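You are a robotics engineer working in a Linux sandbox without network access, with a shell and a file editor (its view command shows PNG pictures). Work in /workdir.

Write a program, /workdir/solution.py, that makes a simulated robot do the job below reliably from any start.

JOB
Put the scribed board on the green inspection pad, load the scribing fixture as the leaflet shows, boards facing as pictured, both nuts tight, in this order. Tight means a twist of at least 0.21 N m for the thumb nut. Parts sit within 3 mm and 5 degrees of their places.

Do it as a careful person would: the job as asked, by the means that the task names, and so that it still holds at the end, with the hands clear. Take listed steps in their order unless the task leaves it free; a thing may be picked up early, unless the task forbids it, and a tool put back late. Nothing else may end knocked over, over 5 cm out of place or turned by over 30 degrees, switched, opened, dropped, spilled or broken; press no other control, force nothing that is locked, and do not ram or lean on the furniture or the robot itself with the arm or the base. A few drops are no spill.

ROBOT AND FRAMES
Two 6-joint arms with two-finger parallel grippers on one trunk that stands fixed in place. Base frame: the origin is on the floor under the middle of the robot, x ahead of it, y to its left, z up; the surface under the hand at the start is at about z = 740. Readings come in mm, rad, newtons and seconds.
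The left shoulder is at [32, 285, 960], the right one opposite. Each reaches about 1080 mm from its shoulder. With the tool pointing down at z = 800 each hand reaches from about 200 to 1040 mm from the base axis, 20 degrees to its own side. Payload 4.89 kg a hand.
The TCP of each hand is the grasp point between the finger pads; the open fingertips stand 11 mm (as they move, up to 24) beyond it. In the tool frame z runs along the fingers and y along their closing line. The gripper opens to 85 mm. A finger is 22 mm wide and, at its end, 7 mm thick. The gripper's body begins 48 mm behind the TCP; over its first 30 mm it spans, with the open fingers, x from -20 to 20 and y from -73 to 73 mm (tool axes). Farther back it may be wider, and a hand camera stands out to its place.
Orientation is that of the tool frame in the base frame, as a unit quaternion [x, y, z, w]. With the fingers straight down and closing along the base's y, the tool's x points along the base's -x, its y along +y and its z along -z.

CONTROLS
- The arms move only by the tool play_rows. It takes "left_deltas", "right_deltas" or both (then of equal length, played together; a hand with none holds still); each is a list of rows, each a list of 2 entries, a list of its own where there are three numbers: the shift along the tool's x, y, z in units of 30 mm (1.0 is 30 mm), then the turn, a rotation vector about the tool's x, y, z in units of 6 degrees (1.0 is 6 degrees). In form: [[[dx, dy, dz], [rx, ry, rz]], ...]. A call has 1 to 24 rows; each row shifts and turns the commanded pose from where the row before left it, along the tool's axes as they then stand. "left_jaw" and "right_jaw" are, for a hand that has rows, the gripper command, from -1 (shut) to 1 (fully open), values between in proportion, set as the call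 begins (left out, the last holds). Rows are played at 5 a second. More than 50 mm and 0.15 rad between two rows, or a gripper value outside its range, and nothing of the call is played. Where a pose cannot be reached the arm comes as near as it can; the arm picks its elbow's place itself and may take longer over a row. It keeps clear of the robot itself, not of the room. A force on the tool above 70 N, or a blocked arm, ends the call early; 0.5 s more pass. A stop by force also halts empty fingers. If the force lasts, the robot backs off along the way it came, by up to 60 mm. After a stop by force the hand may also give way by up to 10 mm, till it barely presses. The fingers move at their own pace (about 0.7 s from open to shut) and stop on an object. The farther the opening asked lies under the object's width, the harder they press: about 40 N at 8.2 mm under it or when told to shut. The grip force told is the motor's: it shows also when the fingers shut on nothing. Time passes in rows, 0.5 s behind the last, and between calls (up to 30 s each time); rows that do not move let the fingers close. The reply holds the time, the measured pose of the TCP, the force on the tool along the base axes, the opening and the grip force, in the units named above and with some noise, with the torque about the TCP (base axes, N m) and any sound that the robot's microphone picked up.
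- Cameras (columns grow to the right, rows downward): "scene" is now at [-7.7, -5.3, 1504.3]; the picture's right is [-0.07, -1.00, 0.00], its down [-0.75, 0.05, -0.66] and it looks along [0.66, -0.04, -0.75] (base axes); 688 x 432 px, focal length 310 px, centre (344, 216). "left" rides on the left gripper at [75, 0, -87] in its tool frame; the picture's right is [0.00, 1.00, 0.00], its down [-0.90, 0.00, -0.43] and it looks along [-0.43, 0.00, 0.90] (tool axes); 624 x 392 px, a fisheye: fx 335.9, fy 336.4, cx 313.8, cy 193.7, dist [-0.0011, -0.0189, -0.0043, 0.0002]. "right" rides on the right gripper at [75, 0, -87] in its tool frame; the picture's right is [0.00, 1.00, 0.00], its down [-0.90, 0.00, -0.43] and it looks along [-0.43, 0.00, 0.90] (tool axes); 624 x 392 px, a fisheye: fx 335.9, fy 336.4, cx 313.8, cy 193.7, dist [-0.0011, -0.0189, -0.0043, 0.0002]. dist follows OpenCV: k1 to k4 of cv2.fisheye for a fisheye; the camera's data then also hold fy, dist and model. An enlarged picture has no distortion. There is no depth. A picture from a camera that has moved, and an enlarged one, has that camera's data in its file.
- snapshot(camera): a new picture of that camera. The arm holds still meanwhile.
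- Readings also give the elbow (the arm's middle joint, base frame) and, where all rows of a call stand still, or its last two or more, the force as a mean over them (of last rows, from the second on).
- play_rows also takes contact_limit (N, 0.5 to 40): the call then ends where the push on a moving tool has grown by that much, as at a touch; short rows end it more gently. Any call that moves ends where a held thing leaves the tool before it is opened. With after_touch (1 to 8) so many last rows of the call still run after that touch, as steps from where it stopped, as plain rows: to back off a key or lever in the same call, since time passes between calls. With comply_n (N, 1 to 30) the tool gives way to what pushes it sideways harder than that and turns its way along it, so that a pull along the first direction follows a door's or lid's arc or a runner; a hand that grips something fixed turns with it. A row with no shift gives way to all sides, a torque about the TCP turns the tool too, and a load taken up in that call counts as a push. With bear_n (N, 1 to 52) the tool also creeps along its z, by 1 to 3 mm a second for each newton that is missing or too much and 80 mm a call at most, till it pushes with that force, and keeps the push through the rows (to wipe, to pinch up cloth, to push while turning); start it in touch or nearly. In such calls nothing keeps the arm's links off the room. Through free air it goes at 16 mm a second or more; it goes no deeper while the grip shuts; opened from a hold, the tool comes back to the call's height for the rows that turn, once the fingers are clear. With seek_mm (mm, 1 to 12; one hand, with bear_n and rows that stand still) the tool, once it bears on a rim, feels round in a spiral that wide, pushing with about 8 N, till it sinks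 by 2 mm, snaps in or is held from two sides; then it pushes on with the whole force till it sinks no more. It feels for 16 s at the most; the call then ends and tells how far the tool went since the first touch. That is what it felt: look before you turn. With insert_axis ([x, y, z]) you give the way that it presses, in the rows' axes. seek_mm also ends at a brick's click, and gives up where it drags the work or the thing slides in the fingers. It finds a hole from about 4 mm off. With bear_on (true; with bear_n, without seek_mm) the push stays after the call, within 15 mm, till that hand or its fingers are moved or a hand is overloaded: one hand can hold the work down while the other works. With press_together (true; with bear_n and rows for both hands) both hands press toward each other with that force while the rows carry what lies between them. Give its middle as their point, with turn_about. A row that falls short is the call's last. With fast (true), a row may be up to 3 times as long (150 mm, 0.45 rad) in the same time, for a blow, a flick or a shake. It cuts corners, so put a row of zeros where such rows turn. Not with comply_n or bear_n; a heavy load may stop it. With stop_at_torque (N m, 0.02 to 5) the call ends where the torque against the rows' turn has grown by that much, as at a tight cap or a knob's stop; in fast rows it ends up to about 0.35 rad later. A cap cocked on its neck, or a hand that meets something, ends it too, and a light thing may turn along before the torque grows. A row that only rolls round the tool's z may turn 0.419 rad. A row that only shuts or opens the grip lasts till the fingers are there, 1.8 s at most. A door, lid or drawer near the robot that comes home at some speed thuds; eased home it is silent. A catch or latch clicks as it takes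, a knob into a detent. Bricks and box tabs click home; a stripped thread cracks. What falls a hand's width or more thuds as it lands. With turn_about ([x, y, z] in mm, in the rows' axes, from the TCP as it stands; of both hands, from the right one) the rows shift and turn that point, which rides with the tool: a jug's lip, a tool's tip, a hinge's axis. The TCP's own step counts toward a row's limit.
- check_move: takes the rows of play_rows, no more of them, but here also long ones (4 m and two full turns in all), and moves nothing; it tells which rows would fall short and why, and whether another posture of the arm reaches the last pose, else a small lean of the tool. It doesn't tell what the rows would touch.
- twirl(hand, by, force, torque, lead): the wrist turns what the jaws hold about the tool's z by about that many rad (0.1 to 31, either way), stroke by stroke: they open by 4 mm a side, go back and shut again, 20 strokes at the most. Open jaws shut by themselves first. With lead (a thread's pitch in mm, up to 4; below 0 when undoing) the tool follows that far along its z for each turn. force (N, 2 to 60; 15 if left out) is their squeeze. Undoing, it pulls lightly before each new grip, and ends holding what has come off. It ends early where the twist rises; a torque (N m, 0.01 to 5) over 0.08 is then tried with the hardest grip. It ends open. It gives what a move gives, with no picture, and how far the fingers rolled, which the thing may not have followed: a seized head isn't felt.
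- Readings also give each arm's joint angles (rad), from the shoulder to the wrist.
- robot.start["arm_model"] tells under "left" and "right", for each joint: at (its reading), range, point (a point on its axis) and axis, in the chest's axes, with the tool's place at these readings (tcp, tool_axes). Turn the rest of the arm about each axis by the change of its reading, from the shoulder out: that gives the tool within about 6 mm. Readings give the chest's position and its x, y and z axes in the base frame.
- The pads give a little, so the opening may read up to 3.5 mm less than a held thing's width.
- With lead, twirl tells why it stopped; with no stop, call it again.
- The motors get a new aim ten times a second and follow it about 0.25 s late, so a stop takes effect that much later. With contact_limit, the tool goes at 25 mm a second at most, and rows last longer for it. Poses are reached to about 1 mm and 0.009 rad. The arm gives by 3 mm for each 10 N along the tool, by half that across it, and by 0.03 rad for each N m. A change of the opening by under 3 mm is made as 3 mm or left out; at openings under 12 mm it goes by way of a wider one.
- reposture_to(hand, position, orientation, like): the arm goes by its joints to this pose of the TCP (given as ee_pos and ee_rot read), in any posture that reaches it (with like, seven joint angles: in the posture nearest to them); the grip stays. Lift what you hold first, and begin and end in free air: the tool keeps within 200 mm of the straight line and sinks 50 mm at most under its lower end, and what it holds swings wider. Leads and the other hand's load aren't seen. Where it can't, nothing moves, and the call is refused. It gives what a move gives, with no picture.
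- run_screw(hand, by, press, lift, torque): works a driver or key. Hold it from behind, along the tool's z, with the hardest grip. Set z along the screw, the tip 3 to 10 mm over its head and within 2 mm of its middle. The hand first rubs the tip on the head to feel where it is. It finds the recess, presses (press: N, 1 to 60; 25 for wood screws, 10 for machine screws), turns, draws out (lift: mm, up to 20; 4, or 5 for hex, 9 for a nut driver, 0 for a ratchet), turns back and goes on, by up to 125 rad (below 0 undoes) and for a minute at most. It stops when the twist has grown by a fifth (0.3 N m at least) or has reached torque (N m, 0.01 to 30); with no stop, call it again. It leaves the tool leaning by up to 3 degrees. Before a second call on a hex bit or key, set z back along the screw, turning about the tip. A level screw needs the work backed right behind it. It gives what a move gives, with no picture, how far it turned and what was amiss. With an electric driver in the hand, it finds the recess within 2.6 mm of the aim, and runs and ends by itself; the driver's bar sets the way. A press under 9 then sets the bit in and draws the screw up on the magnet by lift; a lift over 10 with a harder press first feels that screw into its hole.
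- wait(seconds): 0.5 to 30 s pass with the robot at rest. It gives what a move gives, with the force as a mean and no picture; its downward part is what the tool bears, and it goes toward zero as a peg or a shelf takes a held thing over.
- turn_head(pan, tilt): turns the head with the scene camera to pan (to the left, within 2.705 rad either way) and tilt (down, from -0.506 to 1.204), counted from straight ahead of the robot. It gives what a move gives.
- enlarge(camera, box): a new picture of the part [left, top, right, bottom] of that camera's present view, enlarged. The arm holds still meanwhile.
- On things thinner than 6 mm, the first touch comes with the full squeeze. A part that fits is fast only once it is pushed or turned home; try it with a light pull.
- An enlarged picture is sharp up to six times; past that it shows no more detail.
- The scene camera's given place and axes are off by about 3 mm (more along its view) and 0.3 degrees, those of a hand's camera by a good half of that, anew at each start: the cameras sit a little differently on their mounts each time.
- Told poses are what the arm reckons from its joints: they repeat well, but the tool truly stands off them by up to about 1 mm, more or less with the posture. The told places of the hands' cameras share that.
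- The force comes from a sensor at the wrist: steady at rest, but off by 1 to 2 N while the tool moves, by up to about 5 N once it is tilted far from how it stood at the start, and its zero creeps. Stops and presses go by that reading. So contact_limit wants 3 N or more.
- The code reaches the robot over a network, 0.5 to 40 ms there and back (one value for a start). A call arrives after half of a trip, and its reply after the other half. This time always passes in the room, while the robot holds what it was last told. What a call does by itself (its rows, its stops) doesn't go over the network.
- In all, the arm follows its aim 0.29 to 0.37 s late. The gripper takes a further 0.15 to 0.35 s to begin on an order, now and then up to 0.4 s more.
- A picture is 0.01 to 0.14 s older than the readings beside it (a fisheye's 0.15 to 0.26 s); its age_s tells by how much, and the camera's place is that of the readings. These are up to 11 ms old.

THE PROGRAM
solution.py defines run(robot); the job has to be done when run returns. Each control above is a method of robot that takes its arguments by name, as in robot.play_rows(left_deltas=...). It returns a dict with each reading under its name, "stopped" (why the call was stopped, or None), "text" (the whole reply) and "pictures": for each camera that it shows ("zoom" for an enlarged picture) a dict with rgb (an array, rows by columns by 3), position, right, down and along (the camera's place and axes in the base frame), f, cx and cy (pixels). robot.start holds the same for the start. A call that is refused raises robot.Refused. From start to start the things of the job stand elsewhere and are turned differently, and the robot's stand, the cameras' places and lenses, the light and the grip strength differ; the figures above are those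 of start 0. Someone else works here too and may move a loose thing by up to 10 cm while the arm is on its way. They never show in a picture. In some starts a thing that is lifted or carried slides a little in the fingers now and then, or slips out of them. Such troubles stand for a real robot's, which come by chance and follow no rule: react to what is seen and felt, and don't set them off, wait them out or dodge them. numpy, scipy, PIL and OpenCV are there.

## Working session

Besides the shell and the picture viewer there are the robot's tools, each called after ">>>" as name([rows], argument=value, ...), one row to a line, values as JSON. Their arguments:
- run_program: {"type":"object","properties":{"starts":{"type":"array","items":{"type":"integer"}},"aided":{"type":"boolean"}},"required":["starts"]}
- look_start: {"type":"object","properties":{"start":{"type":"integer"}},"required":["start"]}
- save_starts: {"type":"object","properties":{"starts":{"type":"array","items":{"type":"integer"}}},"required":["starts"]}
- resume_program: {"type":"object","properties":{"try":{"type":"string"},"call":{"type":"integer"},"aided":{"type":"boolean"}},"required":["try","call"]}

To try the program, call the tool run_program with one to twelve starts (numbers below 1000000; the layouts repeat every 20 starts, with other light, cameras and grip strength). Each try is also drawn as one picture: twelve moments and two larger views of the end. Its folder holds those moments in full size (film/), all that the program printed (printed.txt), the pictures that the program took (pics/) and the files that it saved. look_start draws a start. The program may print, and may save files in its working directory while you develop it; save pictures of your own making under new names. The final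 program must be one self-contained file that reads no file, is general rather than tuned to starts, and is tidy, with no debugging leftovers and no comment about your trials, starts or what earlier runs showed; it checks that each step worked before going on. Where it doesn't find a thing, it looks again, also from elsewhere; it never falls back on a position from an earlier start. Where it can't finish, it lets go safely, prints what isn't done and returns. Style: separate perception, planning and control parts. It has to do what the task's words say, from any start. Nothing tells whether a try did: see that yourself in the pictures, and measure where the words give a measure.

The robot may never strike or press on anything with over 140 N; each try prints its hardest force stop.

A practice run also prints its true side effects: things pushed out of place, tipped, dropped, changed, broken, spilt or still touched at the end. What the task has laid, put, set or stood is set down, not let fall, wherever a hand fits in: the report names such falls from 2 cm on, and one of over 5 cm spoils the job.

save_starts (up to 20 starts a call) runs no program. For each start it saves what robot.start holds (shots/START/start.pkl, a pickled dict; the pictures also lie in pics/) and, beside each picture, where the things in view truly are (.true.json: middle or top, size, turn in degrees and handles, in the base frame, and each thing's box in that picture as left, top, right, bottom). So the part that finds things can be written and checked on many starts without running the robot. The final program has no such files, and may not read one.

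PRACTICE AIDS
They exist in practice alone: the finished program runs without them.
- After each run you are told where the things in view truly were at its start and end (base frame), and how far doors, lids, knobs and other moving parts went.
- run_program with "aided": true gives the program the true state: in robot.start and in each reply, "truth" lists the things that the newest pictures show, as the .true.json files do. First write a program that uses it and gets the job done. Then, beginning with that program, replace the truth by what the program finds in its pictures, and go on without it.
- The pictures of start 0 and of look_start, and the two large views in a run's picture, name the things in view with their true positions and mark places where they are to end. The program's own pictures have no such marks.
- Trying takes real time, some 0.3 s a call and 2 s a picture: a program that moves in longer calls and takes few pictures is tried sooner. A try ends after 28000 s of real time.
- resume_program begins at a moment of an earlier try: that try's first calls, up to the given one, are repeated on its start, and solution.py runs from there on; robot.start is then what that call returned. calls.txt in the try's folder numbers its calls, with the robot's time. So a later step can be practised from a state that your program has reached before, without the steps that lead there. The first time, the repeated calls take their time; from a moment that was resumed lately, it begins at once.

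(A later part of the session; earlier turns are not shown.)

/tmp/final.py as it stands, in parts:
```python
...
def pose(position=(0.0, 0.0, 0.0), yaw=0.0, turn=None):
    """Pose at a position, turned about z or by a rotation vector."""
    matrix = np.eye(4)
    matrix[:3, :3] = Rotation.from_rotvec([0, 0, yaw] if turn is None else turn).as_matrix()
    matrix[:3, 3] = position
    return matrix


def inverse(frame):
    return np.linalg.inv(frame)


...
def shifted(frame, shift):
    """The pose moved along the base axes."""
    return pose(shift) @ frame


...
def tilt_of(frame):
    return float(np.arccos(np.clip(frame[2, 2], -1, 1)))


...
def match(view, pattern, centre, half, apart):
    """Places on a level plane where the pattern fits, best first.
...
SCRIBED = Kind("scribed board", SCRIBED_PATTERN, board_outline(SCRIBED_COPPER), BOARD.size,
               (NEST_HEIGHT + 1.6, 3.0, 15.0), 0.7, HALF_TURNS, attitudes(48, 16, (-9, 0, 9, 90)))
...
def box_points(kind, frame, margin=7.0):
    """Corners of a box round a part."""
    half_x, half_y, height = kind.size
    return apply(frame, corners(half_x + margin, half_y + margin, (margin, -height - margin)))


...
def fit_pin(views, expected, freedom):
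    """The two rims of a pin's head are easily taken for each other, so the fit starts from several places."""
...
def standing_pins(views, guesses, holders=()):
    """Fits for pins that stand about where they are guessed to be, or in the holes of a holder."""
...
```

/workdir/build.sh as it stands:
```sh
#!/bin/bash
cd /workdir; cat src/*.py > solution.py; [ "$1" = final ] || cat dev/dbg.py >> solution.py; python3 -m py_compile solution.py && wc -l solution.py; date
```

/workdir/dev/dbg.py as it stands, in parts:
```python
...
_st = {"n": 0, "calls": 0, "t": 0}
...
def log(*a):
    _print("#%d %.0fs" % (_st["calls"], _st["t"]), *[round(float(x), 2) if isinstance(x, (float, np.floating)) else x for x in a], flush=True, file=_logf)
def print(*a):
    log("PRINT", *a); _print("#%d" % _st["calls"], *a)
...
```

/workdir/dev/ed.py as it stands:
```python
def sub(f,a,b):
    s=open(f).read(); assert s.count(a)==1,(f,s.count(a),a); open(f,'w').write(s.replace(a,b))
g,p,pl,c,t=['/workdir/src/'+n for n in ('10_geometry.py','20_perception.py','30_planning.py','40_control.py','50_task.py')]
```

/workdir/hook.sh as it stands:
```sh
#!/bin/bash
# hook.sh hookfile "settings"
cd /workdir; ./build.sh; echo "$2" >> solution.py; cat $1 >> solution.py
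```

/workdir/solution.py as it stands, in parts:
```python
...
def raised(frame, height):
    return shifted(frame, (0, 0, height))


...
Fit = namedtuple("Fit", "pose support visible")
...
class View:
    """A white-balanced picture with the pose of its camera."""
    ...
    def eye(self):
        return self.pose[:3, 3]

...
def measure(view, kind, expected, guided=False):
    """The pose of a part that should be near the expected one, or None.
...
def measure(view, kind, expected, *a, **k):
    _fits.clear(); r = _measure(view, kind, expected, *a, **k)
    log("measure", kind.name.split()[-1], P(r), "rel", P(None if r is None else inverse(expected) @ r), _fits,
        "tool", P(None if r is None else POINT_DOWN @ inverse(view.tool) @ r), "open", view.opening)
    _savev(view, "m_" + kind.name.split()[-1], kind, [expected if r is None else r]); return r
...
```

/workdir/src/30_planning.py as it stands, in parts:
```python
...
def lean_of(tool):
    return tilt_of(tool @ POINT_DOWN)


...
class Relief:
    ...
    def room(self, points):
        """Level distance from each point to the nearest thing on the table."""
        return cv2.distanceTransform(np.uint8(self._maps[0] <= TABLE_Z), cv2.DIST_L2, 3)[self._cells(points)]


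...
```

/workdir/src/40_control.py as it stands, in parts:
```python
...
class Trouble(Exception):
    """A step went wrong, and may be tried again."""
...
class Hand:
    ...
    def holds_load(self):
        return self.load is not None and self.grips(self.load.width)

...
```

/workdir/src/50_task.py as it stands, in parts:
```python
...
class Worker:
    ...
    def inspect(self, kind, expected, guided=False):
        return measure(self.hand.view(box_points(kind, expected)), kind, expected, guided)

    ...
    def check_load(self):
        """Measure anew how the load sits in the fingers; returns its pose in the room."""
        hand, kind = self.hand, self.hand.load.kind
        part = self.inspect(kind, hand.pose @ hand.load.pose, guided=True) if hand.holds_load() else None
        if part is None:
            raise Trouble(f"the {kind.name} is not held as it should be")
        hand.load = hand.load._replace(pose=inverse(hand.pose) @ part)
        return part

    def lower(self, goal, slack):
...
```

View /tmp/m.png

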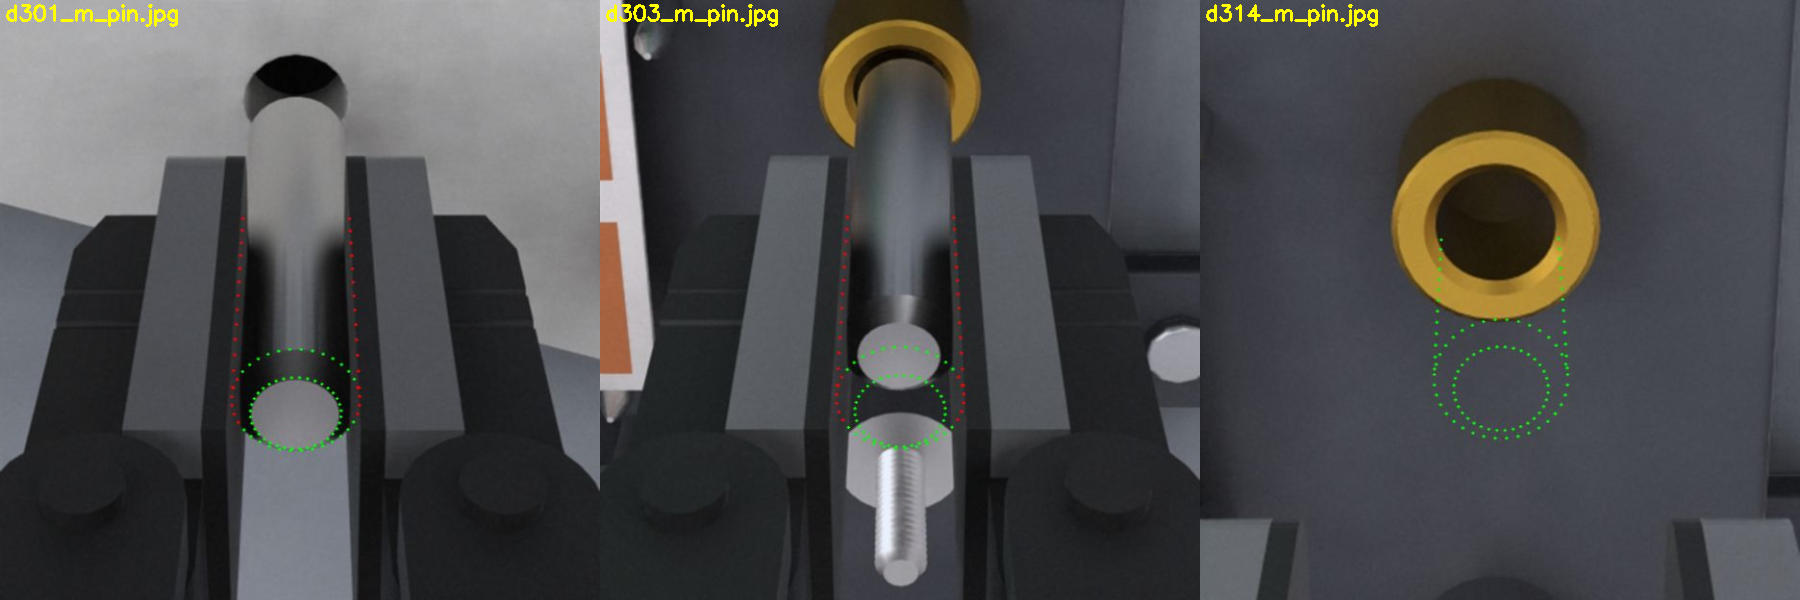

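```bash
cd /workdir && sed -n 395,592p src/20_perception.py; sed -n 625,705p src/20_perception.py
```

```text
    freedom gives how far the pose may be off at the start: shifts along and
    turns about its own axes. Support is the share of the visible outline with an edge.
    """
    freedom = np.append(freedom, 0.5)
    change, support = np.zeros(7), 0.0

    def placed(values):
        return start @ pose(values[:3], turn=values[3:6])

    for reach in reaches:
        searches = [(view, *find_edge_points(view, placed(change), outline, reach)) for view in views]
        found = np.concatenate([search[-1] for search in searches])
        if found.sum() < 15:
            return Fit(start, 0.0, 0.0)
        pixel = 1.0 / np.mean([view.scale(start[:3, 3]) for view in views])

        def misses(values):
            frame = placed(values)
            return pixel * np.concatenate(
                [np.sum((view.project(apply(frame, points)) - pixels) * normals, 1) + signs * values[6]
                 for view, _, points, pixels, normals, signs, _ in searches])[found]

        width = max(0.2 * reach, 0.7 * pixel)
        for _ in range(4):
            miss = misses(change)
            slopes = np.column_stack([(misses(change + step) - miss) / 1e-5 for step in 1e-5 * np.eye(7)])
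            weights = 1.0 / (1.0 + (miss / width) ** 2) ** 2 / (3 * width) ** 2
            normal = slopes.T @ (slopes * weights[:, None]) + np.diag(freedom ** -2.0)
            change = change - np.linalg.solve(normal, slopes.T @ (weights * miss) + change / freedom ** 2)
        support = np.sum(abs(misses(change)) < max(0.25, 1.2 * pixel)) / len(found)
    return Fit(placed(change), float(support), np.mean([search[1].mean() for search in searches]))


def sweep(views, outline, middle, attitudes, places, cell):
    """Slide an outline over the pictures; for each attitude its best pose, the best of all first.

    middle is the point of the part that is tried round each of the places.
    """
    shifts = np.mgrid[-5:6, -5:6].reshape(2, -1).T * cell
    centres = places[:, None] + np.pad(shifts, ((0, 0), (0, 1)))
    moves = [view.project(centres) - view.project(places)[:, None] for view in views]
    results = []
    for attitude in attitudes:
        frame = attitude @ pose(-middle)
        scores, count = np.zeros(centres.shape[:2]), 0
        for view, move in zip(views, moves):
            seen, points, _, normals, names, signs = outline_in_view(view, shifted(frame, places.mean(0)), outline)
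            count += len(seen)
            every = slice(None, None, len(points) // 70 + 1)
            if len(points):
                pixels = view.project(apply(frame, points[every]) + places[:, None])[:, None] + move[:, :, None]
                blur = round(0.6 * cell * view.scale(places.mean(0)), 1)
                slopes = sample(view.gradient(names[0], blur), pixels.reshape(scores.size, -1, 2))
                falls = -np.einsum("ijk,jk->ij", slopes, normals[every].astype(np.float32))
                falls = np.where(signs[every] == 0, abs(falls), falls * signs[every])
                scores += falls.mean(1).reshape(scores.shape) * len(points)
        best = np.unravel_index(scores.argmax(), scores.shape)
        results.append(Match(scores[best] / count, shifted(frame, centres[best])))
    return sorted(results, key=lambda result: -result.score)


def locate_fixture(view, rough):
    """The fixture's pose as one close view shows it, or None."""
    pattern = FIXTURE_PATTERN._replace(step=1.0, yaws=yaw_of(rough) + degrees(-4, 5, 1), least=0.4)
    return next((found.pose for found in match(view, pattern, rough[:3, 3], (30, 30), 100)), None)


def find_dots(view, fixture):
    """The nests' dark dots that this view shows: their indices and their pixels."""
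    indices, pixels = [], []
    for index in np.flatnonzero(view.sees(apply(fixture, NEST_DOTS))):
        frame = fixture @ pose(NEST_DOTS[index])
        patch, points = view.rectify("grey", frame, (6.0, 6.0), 0.15)
        level = np.median(patch)
        darkest = np.unravel_index(cv2.GaussianBlur(patch, (0, 0), 5).argmin(), patch.shape)
        radius = np.linalg.norm(points - points[darkest], axis=-1)
        ring = patch[(radius > 2.2) & (radius < 3.0)]
        if (abs(points[darkest]).max() > 3.8 or patch[darkest] > 0.7 * level or
                ring.min() < 0.8 * level or level < 90):
            continue
        weights = np.clip(0.9 * ring.mean() - patch, 0, None) * (radius < 2.2)
        indices.append(index)
        pixels.append(view.project(apply(frame, np.tensordot(weights, points, 2) / weights.sum())))
    return np.array(indices, int), np.array(pixels).reshape(-1, 2)


def calibrate(sightings, fixture):
    """Camera mounting error and fixture pose from the dots in several views.

    The fixture's height is taken as given, and the arm may be a little off in each view.
    Returns both and the typical miss in mm.
    """
    def unpack(values):
        return (pose(values[:3], turn=values[3:6]),
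                fixture @ pose((values[6], values[7], 0), turn=values[8:11]))

    def misses(values):
        mount, frame = unpack(values)
        rows = []
        for (view, indices, pixels), error in zip(sightings, values[11:].reshape(-1, 6)):
            local = apply(inverse(view.told @ mount) @ frame @ pose(error[:3], turn=error[3:]), NEST_DOTS[indices])
            rows.append((to_pixels(view.lens, local) - pixels) / view.scale(frame[:3, 3]))
        return np.concatenate(rows).ravel()

    spread = np.array([2, 2, 3, 0.003, 0.003, 0.003, 20, 20, 0.002, 0.002, 0.2] +
                      [0.25, 0.25, 0.25, 0.001, 0.001, 0.001] * len(sightings))
    values = least_squares(lambda v: np.append(np.arcsinh(misses(v) / 0.1), v / spread), np.zeros(len(spread)),
                           x_scale=spread).x
    return (*unpack(values), float(np.median(abs(misses(values)))))


# ---- The kinds of things -----------------------------------------------------

def attitudes(most, step, yaws=(0,)):
    """Turns that spread a part's z evenly within an angle of the vertical; all in degrees."""
    turns = [(0.0, 0.0, 0.0)]
    for tilt in degrees(step, most + 1, step):
        ways = np.linspace(0, 2 * np.pi, int(360 * np.sin(tilt) / step) + 1, endpoint=False)
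        turns += [(tilt * np.cos(way), tilt * np.sin(way), 0.0) for way in ways]
    return [pose(turn=turn) @ pose(yaw=np.radians(yaw)) for turn in turns for yaw in yaws]


# size: half extents and height; heights: over the table, where its top is likely to be;
# support: the least share of its outline that has to show; twins: the turns about z that
# leave it the same; attitudes: how it may lie after a fall, from its pattern's pose.
Kind = namedtuple("Kind", "name pattern outline size heights support twins attitudes")

HALF_TURNS, ANY_TURN = (0.0, np.pi), tuple(degrees(0, 360, 5))
BOARD = Kind("copper board", BOARD_PATTERN, board_outline(BOARD_COPPER), (*BOARD_HALF, BOARD_THICKNESS),
             (FEED_HEIGHT + 1.6, 3.0, NEST_HEIGHT + 4.0, 11.0), 0.7, (0.0,),
             attitudes(48, 16, (-9, 0, 9, 171, 180, 189)))
SCRIBED = Kind("scribed board", SCRIBED_PATTERN, board_outline(SCRIBED_COPPER), BOARD.size,
               (NEST_HEIGHT + 1.6, 3.0, 15.0), 0.7, HALF_TURNS, attitudes(48, 16, (-9, 0, 9, 90)))
PIN = Kind("locating pin", PIN_PATTERN, standing_pin_outline, (PIN_RADIUS, PIN_RADIUS, PIN_LENGTH),
           (10.0,), 0.5, ANY_TURN,
           [pose(yaw=yaw) @ pose(turn=(0, tilt, 0)) for yaw in degrees(-15, 16, 5) for tilt in degrees(45, 136, 15)])
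MASK = Kind("window mask", MASK_PATTERN, mask_outline, (*MASK_HALF, MASK_HEIGHT),
            (MASK_HEIGHT, 20.0, 35.0), 0.75, HALF_TURNS, attitudes(28, 7, (-6, -3, 0, 3, 6)))
NUT = Kind("thumb nut", NUT_PATTERN, nut_outline, (NUT_RADIUS, NUT_RADIUS, NUT_HEIGHT),
           (NUT_HEIGHT + 3.0, NUT_HEIGHT + 14.0, 45.0), 0.5, ANY_TURN, attitudes(180, 18))
HOLDER = Kind("pin holder", HOLDER_PATTERN, holder_outline, (*HOLDER_HALF, HOLDER_HEIGHT),
              (HOLDER_HEIGHT,), 0.8, HALF_TURNS, [])
PAD = Kind("inspection pad", PAD_PATTERN, pad_outline, (*PAD_HALF, PAD_HEIGHT), (PAD_HEIGHT,), 0.5, HALF_TURNS, [])
KINDS = (BOARD, SCRIBED, PIN, MASK, NUT, HOLDER, PAD)

# How far a pose may be off before a fit: shifts along its axes, turns about them.
ON_TABLE = (3.0, 3.0, 0.5, 0.003, 0.003, 0.05)
NEARBY = (2.0, 2.0, 4.0, 0.03, 0.03, 0.05)
ANYHOW = (4.0, 4.0, 8.0, 0.2, 0.2, 0.1)
SLIDING = (0.5, 1.0, 5.0, 0.01, 0.01, 0.01)
ROLLING = (0.5, 2.0, 2.0, 0.05, 0.005, 0.001)

# The support from which a fit needs no second thought, overrides an earlier one, or is worth a closer look.
SURE, CLEAR, DOUBTFUL = 0.85, 0.8, 0.4
# The tilts from which a part counts as askew, and a pin as lying.
ASKEW, LYING = 0.07, 0.3


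def box_points(kind, frame, margin=7.0):
    """Corners of a box round a part."""
    half_x, half_y, height = kind.size
    return apply(frame, corners(half_x + margin, half_y + margin, (margin, -height - margin)))


def middle_of(kind, frame=np.eye(4)):
    return apply(frame, (0, 0, -kind.size[2] / 2))


def outline_of(kind, frame):
    return lying_pin_outline if kind is PIN and tilt_of(frame) > LYING else kind.outline


def steel_share(view, pin):
    """The share of a lying pin's face that is grey and the same all along it; none if it runs on past an end."""
    x, y, _ = apply(inverse(pin), view.eye)
    depths = np.append(np.arange(4, PIN_LENGTH - 3, 1.5), (-5, PIN_LENGTH + 5))
    angle, depth = np.meshgrid(np.arctan2(y, x) + np.linspace(-0.9, 0.9, 9), depths)
    points = apply(pin, np.stack([PIN_RADIUS * np.cos(angle), PIN_RADIUS * np.sin(angle), -depth], -1))
    colours = sample(view.rgb, view.project(points))
    grey = colours.mean(-1)
    plain = (abs(grey / np.median(grey, axis=0) - 1) < 0.15) & (np.ptp(colours, axis=-1) < 0.2 * grey)
    return np.mean(plain[:-2] | ~view.sees(points[:-2])) * (plain[-2:].mean(1).max() < 0.8)


def fit_part(views, kind, start, freedom, reaches):
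    return fit_outline(views, outline_of(kind, start), start, freedom, reaches)


def fit_pin(views, expected, freedom):
    """The two rims of a pin's head are easily taken for each other, so the fit starts from several places."""
    best = Fit(expected, 0.0, 0.0)
    for shift in product(*[(0.0, -1.3, 1.3) if free >= 1 else (0.0,) for free in freedom[:3]]):
        if best.support < 0.7:
            fit = fit_part(views, PIN, expected @ pose(shift), freedom, (3, 2, 1, 0.5))
            best = fit if fit.support > best.support + 0.03 else best
    return best


        if kind is PIN:
            steel = np.mean([steel_share(other, fit.pose) for other in views]) > 0.87
            fit = Fit(righted(fit.pose), min(1.35 * fit.support, 1.0) * steel, fit.visible)
        if TABLE_Z - 6 < middle_of(kind, fit.pose)[2] < TABLE_Z + 70:
            best = max(best, fit._replace(support=fit.support * min(fit.visible / 0.75, 1)), key=lambda f: f.support)
        if best.support > 0.92:
            break
    return best


def covers(view, kind, part, hint):
    """Whether a part accounts for a pattern found in a view."""
    middle = middle_of(kind, part)
    offset = apply(inverse(part), view.at_height(hint[:3, 3], middle[2])) - middle_of(kind)
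    return np.all(abs(offset) < np.array(kind.size) * (1, 1, 0.5) + 5)


def on_bench(view, frame, fixture):
    """Whether something seen can be a real thing on this table."""
    x, y = frame[:2, 3] - fixture[:2, 3]
    return (TABLE_X[0] + 25 < x < TABLE_X[1] - 25 and TABLE_Y[0] + 25 < y < TABLE_Y[1] - 25 and
            not shown_on_leaflet(view, frame[:3, 3], fixture))


def is_decoy(view, kind, hint, fixture):
    """Whether a pattern is a picture on the leaflet, a brass bush or the steel of fence or studs."""
    def on_fixture(height):
        return apply(inverse(fixture), view.at_height(hint[:3, 3], fixture[2, 3] + height))[:2]

    steel = [(np.mean(FENCE_X), 0, 14, BASE_HALF[1])] + [(*stud, 9, 9) for stud in STUDS]
    return (not on_bench(view, hint, fixture) or
            kind is NUT and in_rectangles(*on_fixture(BUSH_TOP), [(*bush, 8, 8) for bush in BUSHES]) or
            kind is PIN and in_rectangles(*on_fixture(STUD_TOP / 2), steel))


def recognise(views, kind, centre, half, fixture):
    """Fits, the best first, for whatever looks like a part of this kind round a place."""
    level, apart = (*centre[:2], TABLE_Z + kind.heights[0]), max(1.4 * min(kind.size[:2]), 12)
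    lenient = kind.pattern._replace(least=kind.pattern.least / 2)
    hints = [(found, view) for view in views for found in match(view, lenient, level, (half, half), apart)[:12]]
    fits, doubts = [], 0
    for (_, hint), view in sorted(hints, key=lambda pair: -pair[0].score):
        if (doubts < 8 and view.sees(hint[:3, 3]) and not is_decoy(view, kind, hint, fixture) and
                not any(covers(view, kind, fit.pose, hint) for fit in fits)):
            fits.append(explain(views, view, kind, hint))
            doubts += fits[-1].support < kind.support
    return sorted(fits, key=lambda fit: -fit.support)


def pin_heads(views, centre, half, fixture):
    """Poses at which two views agree on a small bright disc, as high as an upright pin's head."""
    level = (*centre[:2], TABLE_Z + PIN_LENGTH)
    sight_lines = [[np.array([view.at_height(found.pose[:3, 3], level[2] + rise) for rise in range(-3, 32)])
                    for found in match(view, HEAD_PATTERN, level, (half, half), 8)[:15]] for view in views[:2]]
    heads = []
    for first, second in product(*sight_lines):
        gaps = np.linalg.norm(first - second, axis=1)
        head = pose((first + second)[gaps.argmin()] / 2)
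        if (gaps.min() < 1.2 and on_bench(views[0], head, fixture) and
                all(distance(head, fixture @ pose((*stud, 0))) > 8 for stud in STUDS)):
            heads.append(head)
    return heads


def standing_pins(views, guesses, holders=()):
    """Fits for pins that stand about where they are guessed to be, or in the holes of a holder."""
    holes = [pose(apply(holder, (side * along, 0, HOLDER_FLOOR + PIN_LENGTH - HOLDER_HEIGHT)))
             for holder in holders for side in (-1, 1) for along in HOLDER_HOLES]
    fits = ([fit_part(views, PIN, hole, (1, 1, 1, 0.02, 0.02, 0.001), (2, 1, 0.6)) for hole in holes] +
            [fit_pin(views, levelled(guess), (2, 2, 3, 0.02, 0.02, 0.001))
             for guess in guesses if tilt_of(guess) < LYING])
    return [fit for fit in fits if fit.visible > 0.5]


def scan(views, kind, centre, half, fixture, guesses=()):
    """Fits, the best first, for parts of a kind round a place, however they stand or lie."""
    fits = recognise(views, kind, centre, half, fixture)
    if kind is PIN:
        fits += standing_pins(views, [*guesses, *pin_heads(views, centre, half, fixture)])
    return sorted(fits, key=lambda fit: -fit.support)
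```

```bash
cd /workdir && python3 - <<'E'
import re,glob
# slides: consecutive held measurements with change of tool-frame pose
for f in sorted(glob.glob('runs/0[0-9][0-9]_*/log.txt')):
    if int(f[5:8])<15: continue
    prev=None
    for l in open(f):
        m=re.match(r'#(\d+) \S+ measure (\w+) (None|\[.*?\]) rel (None|\[.*?\]) (\[.*?\]) tool (None|\[.*?\]) open (\S+)',l)
        if not m: continue
        k=m[2]; o=float(m[7]); W=dict(board=(38,54),pin=(10,),mask=(13.5,),nut=(27.6,)).get(k,())
        held=any(abs(o-w)<1.2 for w in W)
        if held and m[6]!='None':
            v=[float(x) for x in re.split(r'[ |]',m[6][1:-1])]
            if prev and prev[0]==k and int(m[1])-prev[2]<6:
                d=[a-b for a,b in zip(v,prev[1])]
                if max(abs(x) for x in d[:3])>1.8 or max(abs(x) for x in d[3:5])>3: print(f[5:-8],m[1],k,[round(x,1) for x in d],m[5])
            prev=(k,v,int(m[1]))
        elif held: print(f[5:-8],m[1],k,'NONE',m[5]); prev=None
        else: prev=None
E
```

```text
020_start36 289 board [0.3, -0.2, -3.3, 0.0, 0.5, 0.1] [1.0]
020_start36 355 pin NONE [0.39]
027_start13 390 mask [-0.3, 1.8, -0.1, -0.2, 0.1, 0.1] [1.0]
027_start2 168 board [0.2, -0.1, -4.3, 0.6, -0.1, -0.3] [1.0]
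027_start2 195 board [-0.2, 0.6, -4.6, 0.4, 0.4, 0.0] [1.0]
027_start2 552 nut [0.2, 0.1, -2.2, -0.1, -0.4, -0.0] [0.99]
029_start20 129 board [-0.5, 0.0, -2.9, 0.0, -0.5, -0.1] [1.0]
029_start20 160 board [0.4, 0.1, -3.5, 0.4, 0.4, 0.0] [1.0]
029_start20 216 board [0.1, -0.6, -1.9, -0.1, -0.4, 0.0] [1.0]
029_start20 246 board [-0.1, -0.2, -4.2, -0.6, -0.2, 0.1] [0.63, 1.0]
029_start27 203 board [0.1, -0.1, -3.4, 0.1, -0.5, -0.2] [1.0]
029_start29 267 board [-0.2, 0.3, -4.0, -0.4, 0.1, -0.1] [1.0]
029_start32 391 mask [0.1, -0.1, -3.2, 0.1, -0.1, 0.0] [1.0]
029_start37 380 mask [-0.0, -0.7, -4.0, 0.0, 0.0, 0.1] [1.0]
029_start38 128 board [-0.3, 0.0, -2.8, -0.1, -0.1, 0.2] [1.0]
029_start38 212 board [-0.7, 0.5, -5.0, -0.3, -0.3, 0.0] [0.27, 1.0]
032_start20 123 board [0.1, -0.2, -5.5, -0.6, 0.2, 0.1] [1.0]
038_start53 149 board [-0.7, 0.2, -6.0, -0.6, 0.2, -0.1] [0.68, 1.0]
038_start53 181 board [-0.2, -0.2, -2.3, 0.2, 0.0, 0.0] [1.0]
038_start53 303 pin NONE [0.23, 0.31, 0.28, 0.33, 0.39, 0.3, 0.35, 0.28, 0.37]
038_start55 237 board [0.2, 0.3, -5.1, -0.3, 0.4, 359.9] [1.0]
038_start56 179 board [0.1, 0.3, -3.3, -0.3, -0.6, 0.0] [1.0]
038_start56 263 board [0.2, 0.3, -4.8, -0.4, 0.5, -359.9] [1.0]
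038_start58 222 board [0.1, -0.2, -3.5, -0.5, 0.3, 0.0] [0.63, 1.0]
038_start59 120 board [-0.3, -0.3, -5.0, -0.7, 0.3, 0.1] [1.0]
038_start59 379 mask [-1.2, 0.7, -6.9, 0.4, -0.3, 0.0] [0.17, 1.0]
038_start62 387 mask [-2.2, 0.3, -0.0, 0.3, 0.0, -0.1] [0.72, 0.95]
038_start63 147 board [-0.3, -0.2, -4.9, -0.4, 0.4, 0.0] [1.0]
038_start63 207 board [-0.6, -0.1, -5.0, -0.5, -0.7, 0.2] [0.23, 1.0]
038_start63 319 pin [0.1, 0.3, 2.3, 0.0, 0.1, 0.0] [0.75]
```

```bash
cd /workdir && ls dev; python3 - <<'E'
import sys; sys.path.insert(0,'dev')
from ed import *
sub(p,"""    best = Fit(expected, 0.0, 0.0)
    for shift in product(*[(0.0, -1.3, 1.3) if free >= 1 else (0.0,) for free in freedom[:3]]):
""","""    best, steps = Fit(expected, 0.0, 0.0), 1.3 * np.array([0, -1, 1, -3, 3, -5, 5, -7, 7])
    for shift in product(*[steps[abs(steps) < 1.9 * free] for free in freedom[:3]]):
""")
E
./build.sh final
cat > dev/slide.py <<'E'
import sys,glob,pickle,json,cv2,numpy as np,importlib.util,time,os
def load(path):
    s=importlib.util.spec_from_file_location('m',path); m=importlib.util.module_from_spec(s); s.loader.exec_module(m); return m
new,old=load('solution.py'),load('final_1.py')
def views(run,name):
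    pics={}
    for f in glob.glob(run+'/pics/*zoom.json'):
        j=json.load(open(f)); pics[(tuple(np.round(j['position'],1)),round(j['f'],0),round(j['cx'],0))]=f[:-4]+'png'
    for f in sorted(glob.glob(run+'/d*_m_%s.pkl'%name)):
        d=pickle.load(open(f,'rb')); l=d['lens']
        k=(tuple(np.round(l['position'],1)),round(l['f'],0),round(l['cx'],0))
        if k not in pics: continue
        l=dict(l,rgb=cv2.imread(pics[k])[...,::-1])
        yield f,d,l
def mk(m,d,l):
    v=m.View(l,d['gains'],np.eye(4),d['tool'],d['opening']); v.pose=d['pose']; return v
if __name__=='__main__':
    name=sys.argv[1]; W=dict(pin=10,nut=27.6)[name]
    res={}
    for run in sorted(glob.glob(sys.argv[2])):
        for f,d,l in views(run,name):
            if abs(d['opening']-W)>1.2: continue
            row=[]
            for m in (old,new):
                v=mk(m,d,l); kind=dict(pin=m.PIN,nut=m.NUT)[name]; ref=d['frames'][0]
                for s in (0,2,3,4,5,6,7,8):
                    r=m.measure(v,kind,m.raised(ref,s),True)
                    e=None if r is None else (r[:3,3]-ref[:3,3])
                    tag='none' if e is None else 'ok' if abs(e[2])<1.2 and np.hypot(*e[:2])<0.6 else 'wrong'
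                    res.setdefault((m is new,s),[]).append(tag)
                    if m is new and tag!='ok': row.append((s,None if e is None else np.round(e,1).tolist()))
            if row: print(f,row)
    for k,v in sorted(res.items()): print(k,{t:v.count(t) for t in ('ok','wrong','none')})
E
time python3 dev/slide.py pin 'runs/038_start5*'
```

```text
dbg.py
e1.py
e2.py
e3.py
e4.py
ed.py
lib0.py
mont.py
off.py
proto1.py
show.py
slides.py
sum.py
t_arm.py
t_arm2.py
t_cal.py
t_head.py
t_look.py
t_meas.py
t_pin2.py
t_scene.py
t_steel.py
t_stray.py
t_top.py
t_wall.py
tile.py
util.py
1969 solution.py
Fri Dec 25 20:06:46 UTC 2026
runs/038_start53/d303_m_pin.pkl [(0, [0.0, -0.2, -6.9]), (2, [0.0, -0.2, -6.9]), (3, [0.1, -0.0, -7.0]), (4, [0.0, 0.0, -6.9]), (5, None), (6, None), (7, None), (8, None)]
(False, 0) {'ok': 51, 'wrong': 0, 'none': 1}
(False, 2) {'ok': 51, 'wrong': 0, 'none': 1}
(False, 3) {'ok': 51, 'wrong': 0, 'none': 1}
(False, 4) {'ok': 17, 'wrong': 0, 'none': 35}
(False, 5) {'ok': 0, 'wrong': 3, 'none': 49}
(False, 6) {'ok': 0, 'wrong': 1, 'none': 51}
(False, 7) {'ok': 0, 'wrong': 2, 'none': 50}
(False, 8) {'ok': 0, 'wrong': 5, 'none': 47}
(True, 0) {'ok': 51, 'wrong': 1, 'none': 0}
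(True, 2) {'ok': 51, 'wrong': 1, 'none': 0}
(True, 3) {'ok': 51, 'wrong': 1, 'none': 0}
(True, 4) {'ok': 51, 'wrong': 1, 'none': 0}
(True, 5) {'ok': 51, 'wrong': 0, 'none': 1}
(True, 6) {'ok': 51, 'wrong': 0, 'none': 1}
(True, 7) {'ok': 51, 'wrong': 0, 'none': 1}
(True, 8) {'ok': 51, 'wrong': 0, 'none': 1}
real	0m56.694s
user	0m55.732s
sys	0m0.238s
```

```bash
cd /workdir && cat > /tmp/t.py <<'E'
import sys; sys.path.insert(0,'dev')
from slide import *
n=0
for run in sorted(glob.glob('runs/0[23][0-9]_*')):
    if not os.path.exists(run+'/log.txt'): continue
    calls=[int(l.split()[0][1:]) for l in open(run+'/log.txt') if 'measure pin None' in l]
    if not calls: continue
    for f,d,l in views(run,'pin'):
        if d['call'] in calls and new.tilt_of(d['frames'][0])<0.1:
            v=mk(new,d,l); fit=new.fit_pin([v],d['frames'][0],new.SLIDING); print(f,d['opening'],round(fit.support,2),np.round(fit.pose[:3,3]-d['frames'][0][:3,3],1))
import slide
run='runs/038_start53'
pics={}
for f in glob.glob(run+'/pics/*zoom.json'):
    j=json.load(open(f)); pics[(tuple(np.round(j['position'],1)),round(j['f'],0),round(j['cx'],0))]=f[:-4]+'png'
vs=[]
for f in sorted(glob.glob(run+'/d320_r?_standing.pkl')):
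    d=pickle.load(open(f,'rb')); l=d['lens']; k=(tuple(np.round(l['position'],1)),round(l['f'],0),round(l['cx'],0))
    if k in pics: vs.append(mk(new,d,dict(l,rgb=cv2.imread(pics[k])[...,::-1])))
if vs:
    for z in (784,788.7,791):
        t=time.time(); print(z,[(np.round(f.pose[:3,3],1),round(f.support,2)) for f in new.standing_pins(vs,[new.pose((632,-209.2,z))])],time.time()-t)
E
python3 /tmp/t.py; python3 dev/slide.py nut 'runs/038_start5[2-7]' | tail -30
```

```text
runs/020_start36/d355_m_pin.pkl 10.1 0.74 [0.  1.6 0. ]
runs/020_start36/d366_m_pin.pkl 21.6 0.16 [-0.   0.3 -5.6]
runs/021_start10/d1029_m_pin.pkl 33.6 0.23 [ 0.   0.1 -8.3]
runs/021_start10/d1152_m_pin.pkl 85.2 0.19 [ 0.   0.4 -4.1]
runs/021_start10/d449_m_pin.pkl 24.9 0.26 [-0.  -1.2 -5.5]
runs/021_start10/d599_m_pin.pkl 85.2 0.29 [ -0.    0.1 -10.4]
runs/021_start10/d627_m_pin.pkl 84.9 0.18 [ 0.   0.1 -3.6]
runs/021_start10/d744_m_pin.pkl 85.2 0.26 [ 0.   0.1 -8.6]
runs/021_start10/d871_m_pin.pkl 85.2 0.22 [ 0.   0.3 -8.6]
runs/021_start10/d909_m_pin.pkl 85.2 0.19 [-0.   0.1 -3.3]
runs/021_start13/d420_m_pin.pkl 24.3 0.23 [-0.  -0.  -8.1]
runs/021_start13/d468_m_pin.pkl 32.3 0.18 [-0.   0.  -5.1]
runs/021_start13/d598_m_pin.pkl 32.6 0.18 [-0.   0.  -5.5]
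runs/021_start13/d625_m_pin.pkl 85.1 0.16 [-0.  -0.1 -4.8]
runs/021_start13/d649_m_pin.pkl 85.1 0.18 [-0.   0.  -4.3]
runs/021_start13/d667_m_pin.pkl 32.6 0.13 [0.  0.  1.3]
runs/021_start13/d687_m_pin.pkl 33.6 0.16 [-0.  0. -5.]
runs/021_start13/d707_m_pin.pkl 33.6 0.19 [-0.  -0.  -4.9]
runs/021_start17/d362_m_pin.pkl 24.3 0.14 [ 0.   0.2 -6.1]
runs/021_start17/d382_m_pin.pkl 27.3 0.17 [-0.  -0.  -4.4]
runs/021_start17/d430_m_pin.pkl 27.3 0.19 [-0.  -0.1 -4.9]
runs/021_start17/d450_m_pin.pkl 26.7 0.17 [-0.  -0.  -4.9]
runs/021_start17/d470_m_pin.pkl 26.7 0.19 [ 0.   0.2 -8.5]
runs/021_start17/d497_m_pin.pkl 85.2 0.15 [-0.  -0.  -6.2]
runs/021_start17/d515_m_pin.pkl 32.7 0.17 [-0.   0.3 -4.6]
runs/021_start17/d639_m_pin.pkl 84.9 0.18 [-0.   0.1 -4.8]
runs/021_start17/d658_m_pin.pkl 27.3 0.19 [ 0.   0.1 -8. ]
runs/021_start7/d510_m_pin.pkl 24.8 0.21 [-0.   0.2 -9.4]
runs/021_start7/d530_m_pin.pkl 26.9 0.2 [-0.  -0.  -4.7]
runs/021_start7/d550_m_pin.pkl 27.3 0.19 [-0.   0.1 -4.3]
runs/021_start7/d577_m_pin.pkl 84.8 0.19 [-0.   0.1 -4.5]
runs/021_start7/d597_m_pin.pkl 26.5 0.19 [-0.  -0.1 -5. ]
runs/021_start7/d620_m_pin.pkl 33.6 0.18 [-0.  -0.1 -5.2]
runs/021_start7/d643_m_pin.pkl 27.3 0.19 [-0.   0.2 -5.5]
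runs/038_start53/d303_m_pin.pkl 9.6 0.84 [ 0.  -0.2 -6.9]
runs/038_start53/d314_m_pin.pkl 20.7 0.16 [-0.  -0.2 -4.9]
784 [(array([ 633.4, -210.1,  783. ]), 0.59)] 0.8941411972045898
788.7 [(array([ 633.3, -210.1,  783.3]), 0.57)] 0.8705954551696777
791 [(array([ 632.4, -210.2,  785.1]), 0.53)] 0.8600509166717529
runs/038_start55/d405_m_nut.pkl [(6, None), (7, None), (8, None)]
runs/038_start55/d486_m_nut.pkl [(8, None)]
runs/038_start55/d488_m_nut.pkl [(7, None), (8, None)]
runs/038_start55/d494_m_nut.pkl [(6, None), (7, None), (8, None)]
runs/038_start56/d492_m_nut.pkl [(6, None), (7, None), (8, None)]
runs/038_start56/d494_m_nut.pkl [(7, None), (8, None)]
runs/038_start56/d500_m_nut.pkl [(6, None), (7, None), (8, None)]
runs/038_start57/d417_m_nut.pkl [(6, None), (7, None), (8, None)]
runs/038_start57/d419_m_nut.pkl [(7, None), (8, None)]
runs/038_start57/d424_m_nut.pkl [(7, None), (8, None)]
runs/038_start57/d427_m_nut.pkl [(6, None), (7, None), (8, None)]
runs/038_start57/d481_m_nut.pkl [(6, None), (7, None), (8, None)]
runs/038_start57/d483_m_nut.pkl [(7, None), (8, None)]
runs/038_start57/d487_m_nut.pkl [(6, None), (7, None), (8, None)]
(False, 0) {'ok': 29, 'wrong': 0, 'none': 0}
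(False, 2) {'ok': 29, 'wrong': 0, 'none': 0}
(False, 3) {'ok': 29, 'wrong': 0, 'none': 0}
(False, 4) {'ok': 29, 'wrong': 0, 'none': 0}
(False, 5) {'ok': 29, 'wrong': 0, 'none': 0}
(False, 6) {'ok': 12, 'wrong': 0, 'none': 17}
(False, 7) {'ok': 1, 'wrong': 0, 'none': 28}
(False, 8) {'ok': 0, 'wrong': 0, 'none': 29}
(True, 0) {'ok': 29, 'wrong': 0, 'none': 0}
(True, 2) {'ok': 29, 'wrong': 0, 'none': 0}
(True, 3) {'ok': 29, 'wrong': 0, 'none': 0}
(True, 4) {'ok': 29, 'wrong': 0, 'none': 0}
(True, 5) {'ok': 29, 'wrong': 0, 'none': 0}
(True, 6) {'ok': 12, 'wrong': 0, 'none': 17}
(True, 7) {'ok': 1, 'wrong': 0, 'none': 28}
(True, 8) {'ok': 0, 'wrong': 0, 'none': 29}
```

```bash
cd /workdir && python3 - <<'E'
import sys; sys.path.insert(0,'dev')
from ed import *
sub(t,'''        """Measure anew how the load sits in the fingers; returns its pose in the room."""
        hand, kind = self.hand, self.hand.load.kind
        part = self.inspect(kind, hand.pose @ hand.load.pose, guided=True) if hand.holds_load() else None
        if part is None:
            raise Trouble(f"the {kind.name} is not held as it should be")
        hand.load = hand.load._replace(pose=inverse(hand.pose) @ part)
        return part
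''','''        """Measure anew how the load sits in the fingers, where it may have slid; returns its pose in the room."""
        hand, kind = self.hand, self.hand.load.kind
        if hand.holds_load():
            expected = hand.pose @ hand.load.pose
            view = hand.view(box_points(kind, expected))
            for slide in (0.0, 5.0):
                part = measure(view, kind, raised(expected, -slide), guided=True)
                if part is not None:
                    hand.load = hand.load._replace(pose=inverse(hand.pose) @ part)
                    return part
        raise Trouble(f"the {kind.name} is not held as it should be")
''')
E
cat > hooks/slid.py <<'E'
def _HOOK(job):
    g = globals(); plan, held = g["plan_grasp"], g["as_held"]
    def high(kind, *a):
        grasp = plan(kind, *a)
        _st["slid"] = 0
        if grasp and lean_of(grasp.pose) < 0.1 and not grasp.touch:
            _st["slid"] = 4.0 if kind is SCRIBED else 6.5
            grasp = grasp._replace(pose=raised(grasp.pose, _st["slid"]))
        return grasp
    def lie(kind, part, width):
        return held(kind, shifted(part, (0, 0, -_st["slid"])), width)
    g["plan_grasp"], g["as_held"] = high, lie
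E
./hook.sh hooks/slid.py ""
```

```text
2163 solution.py
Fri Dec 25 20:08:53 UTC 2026
```

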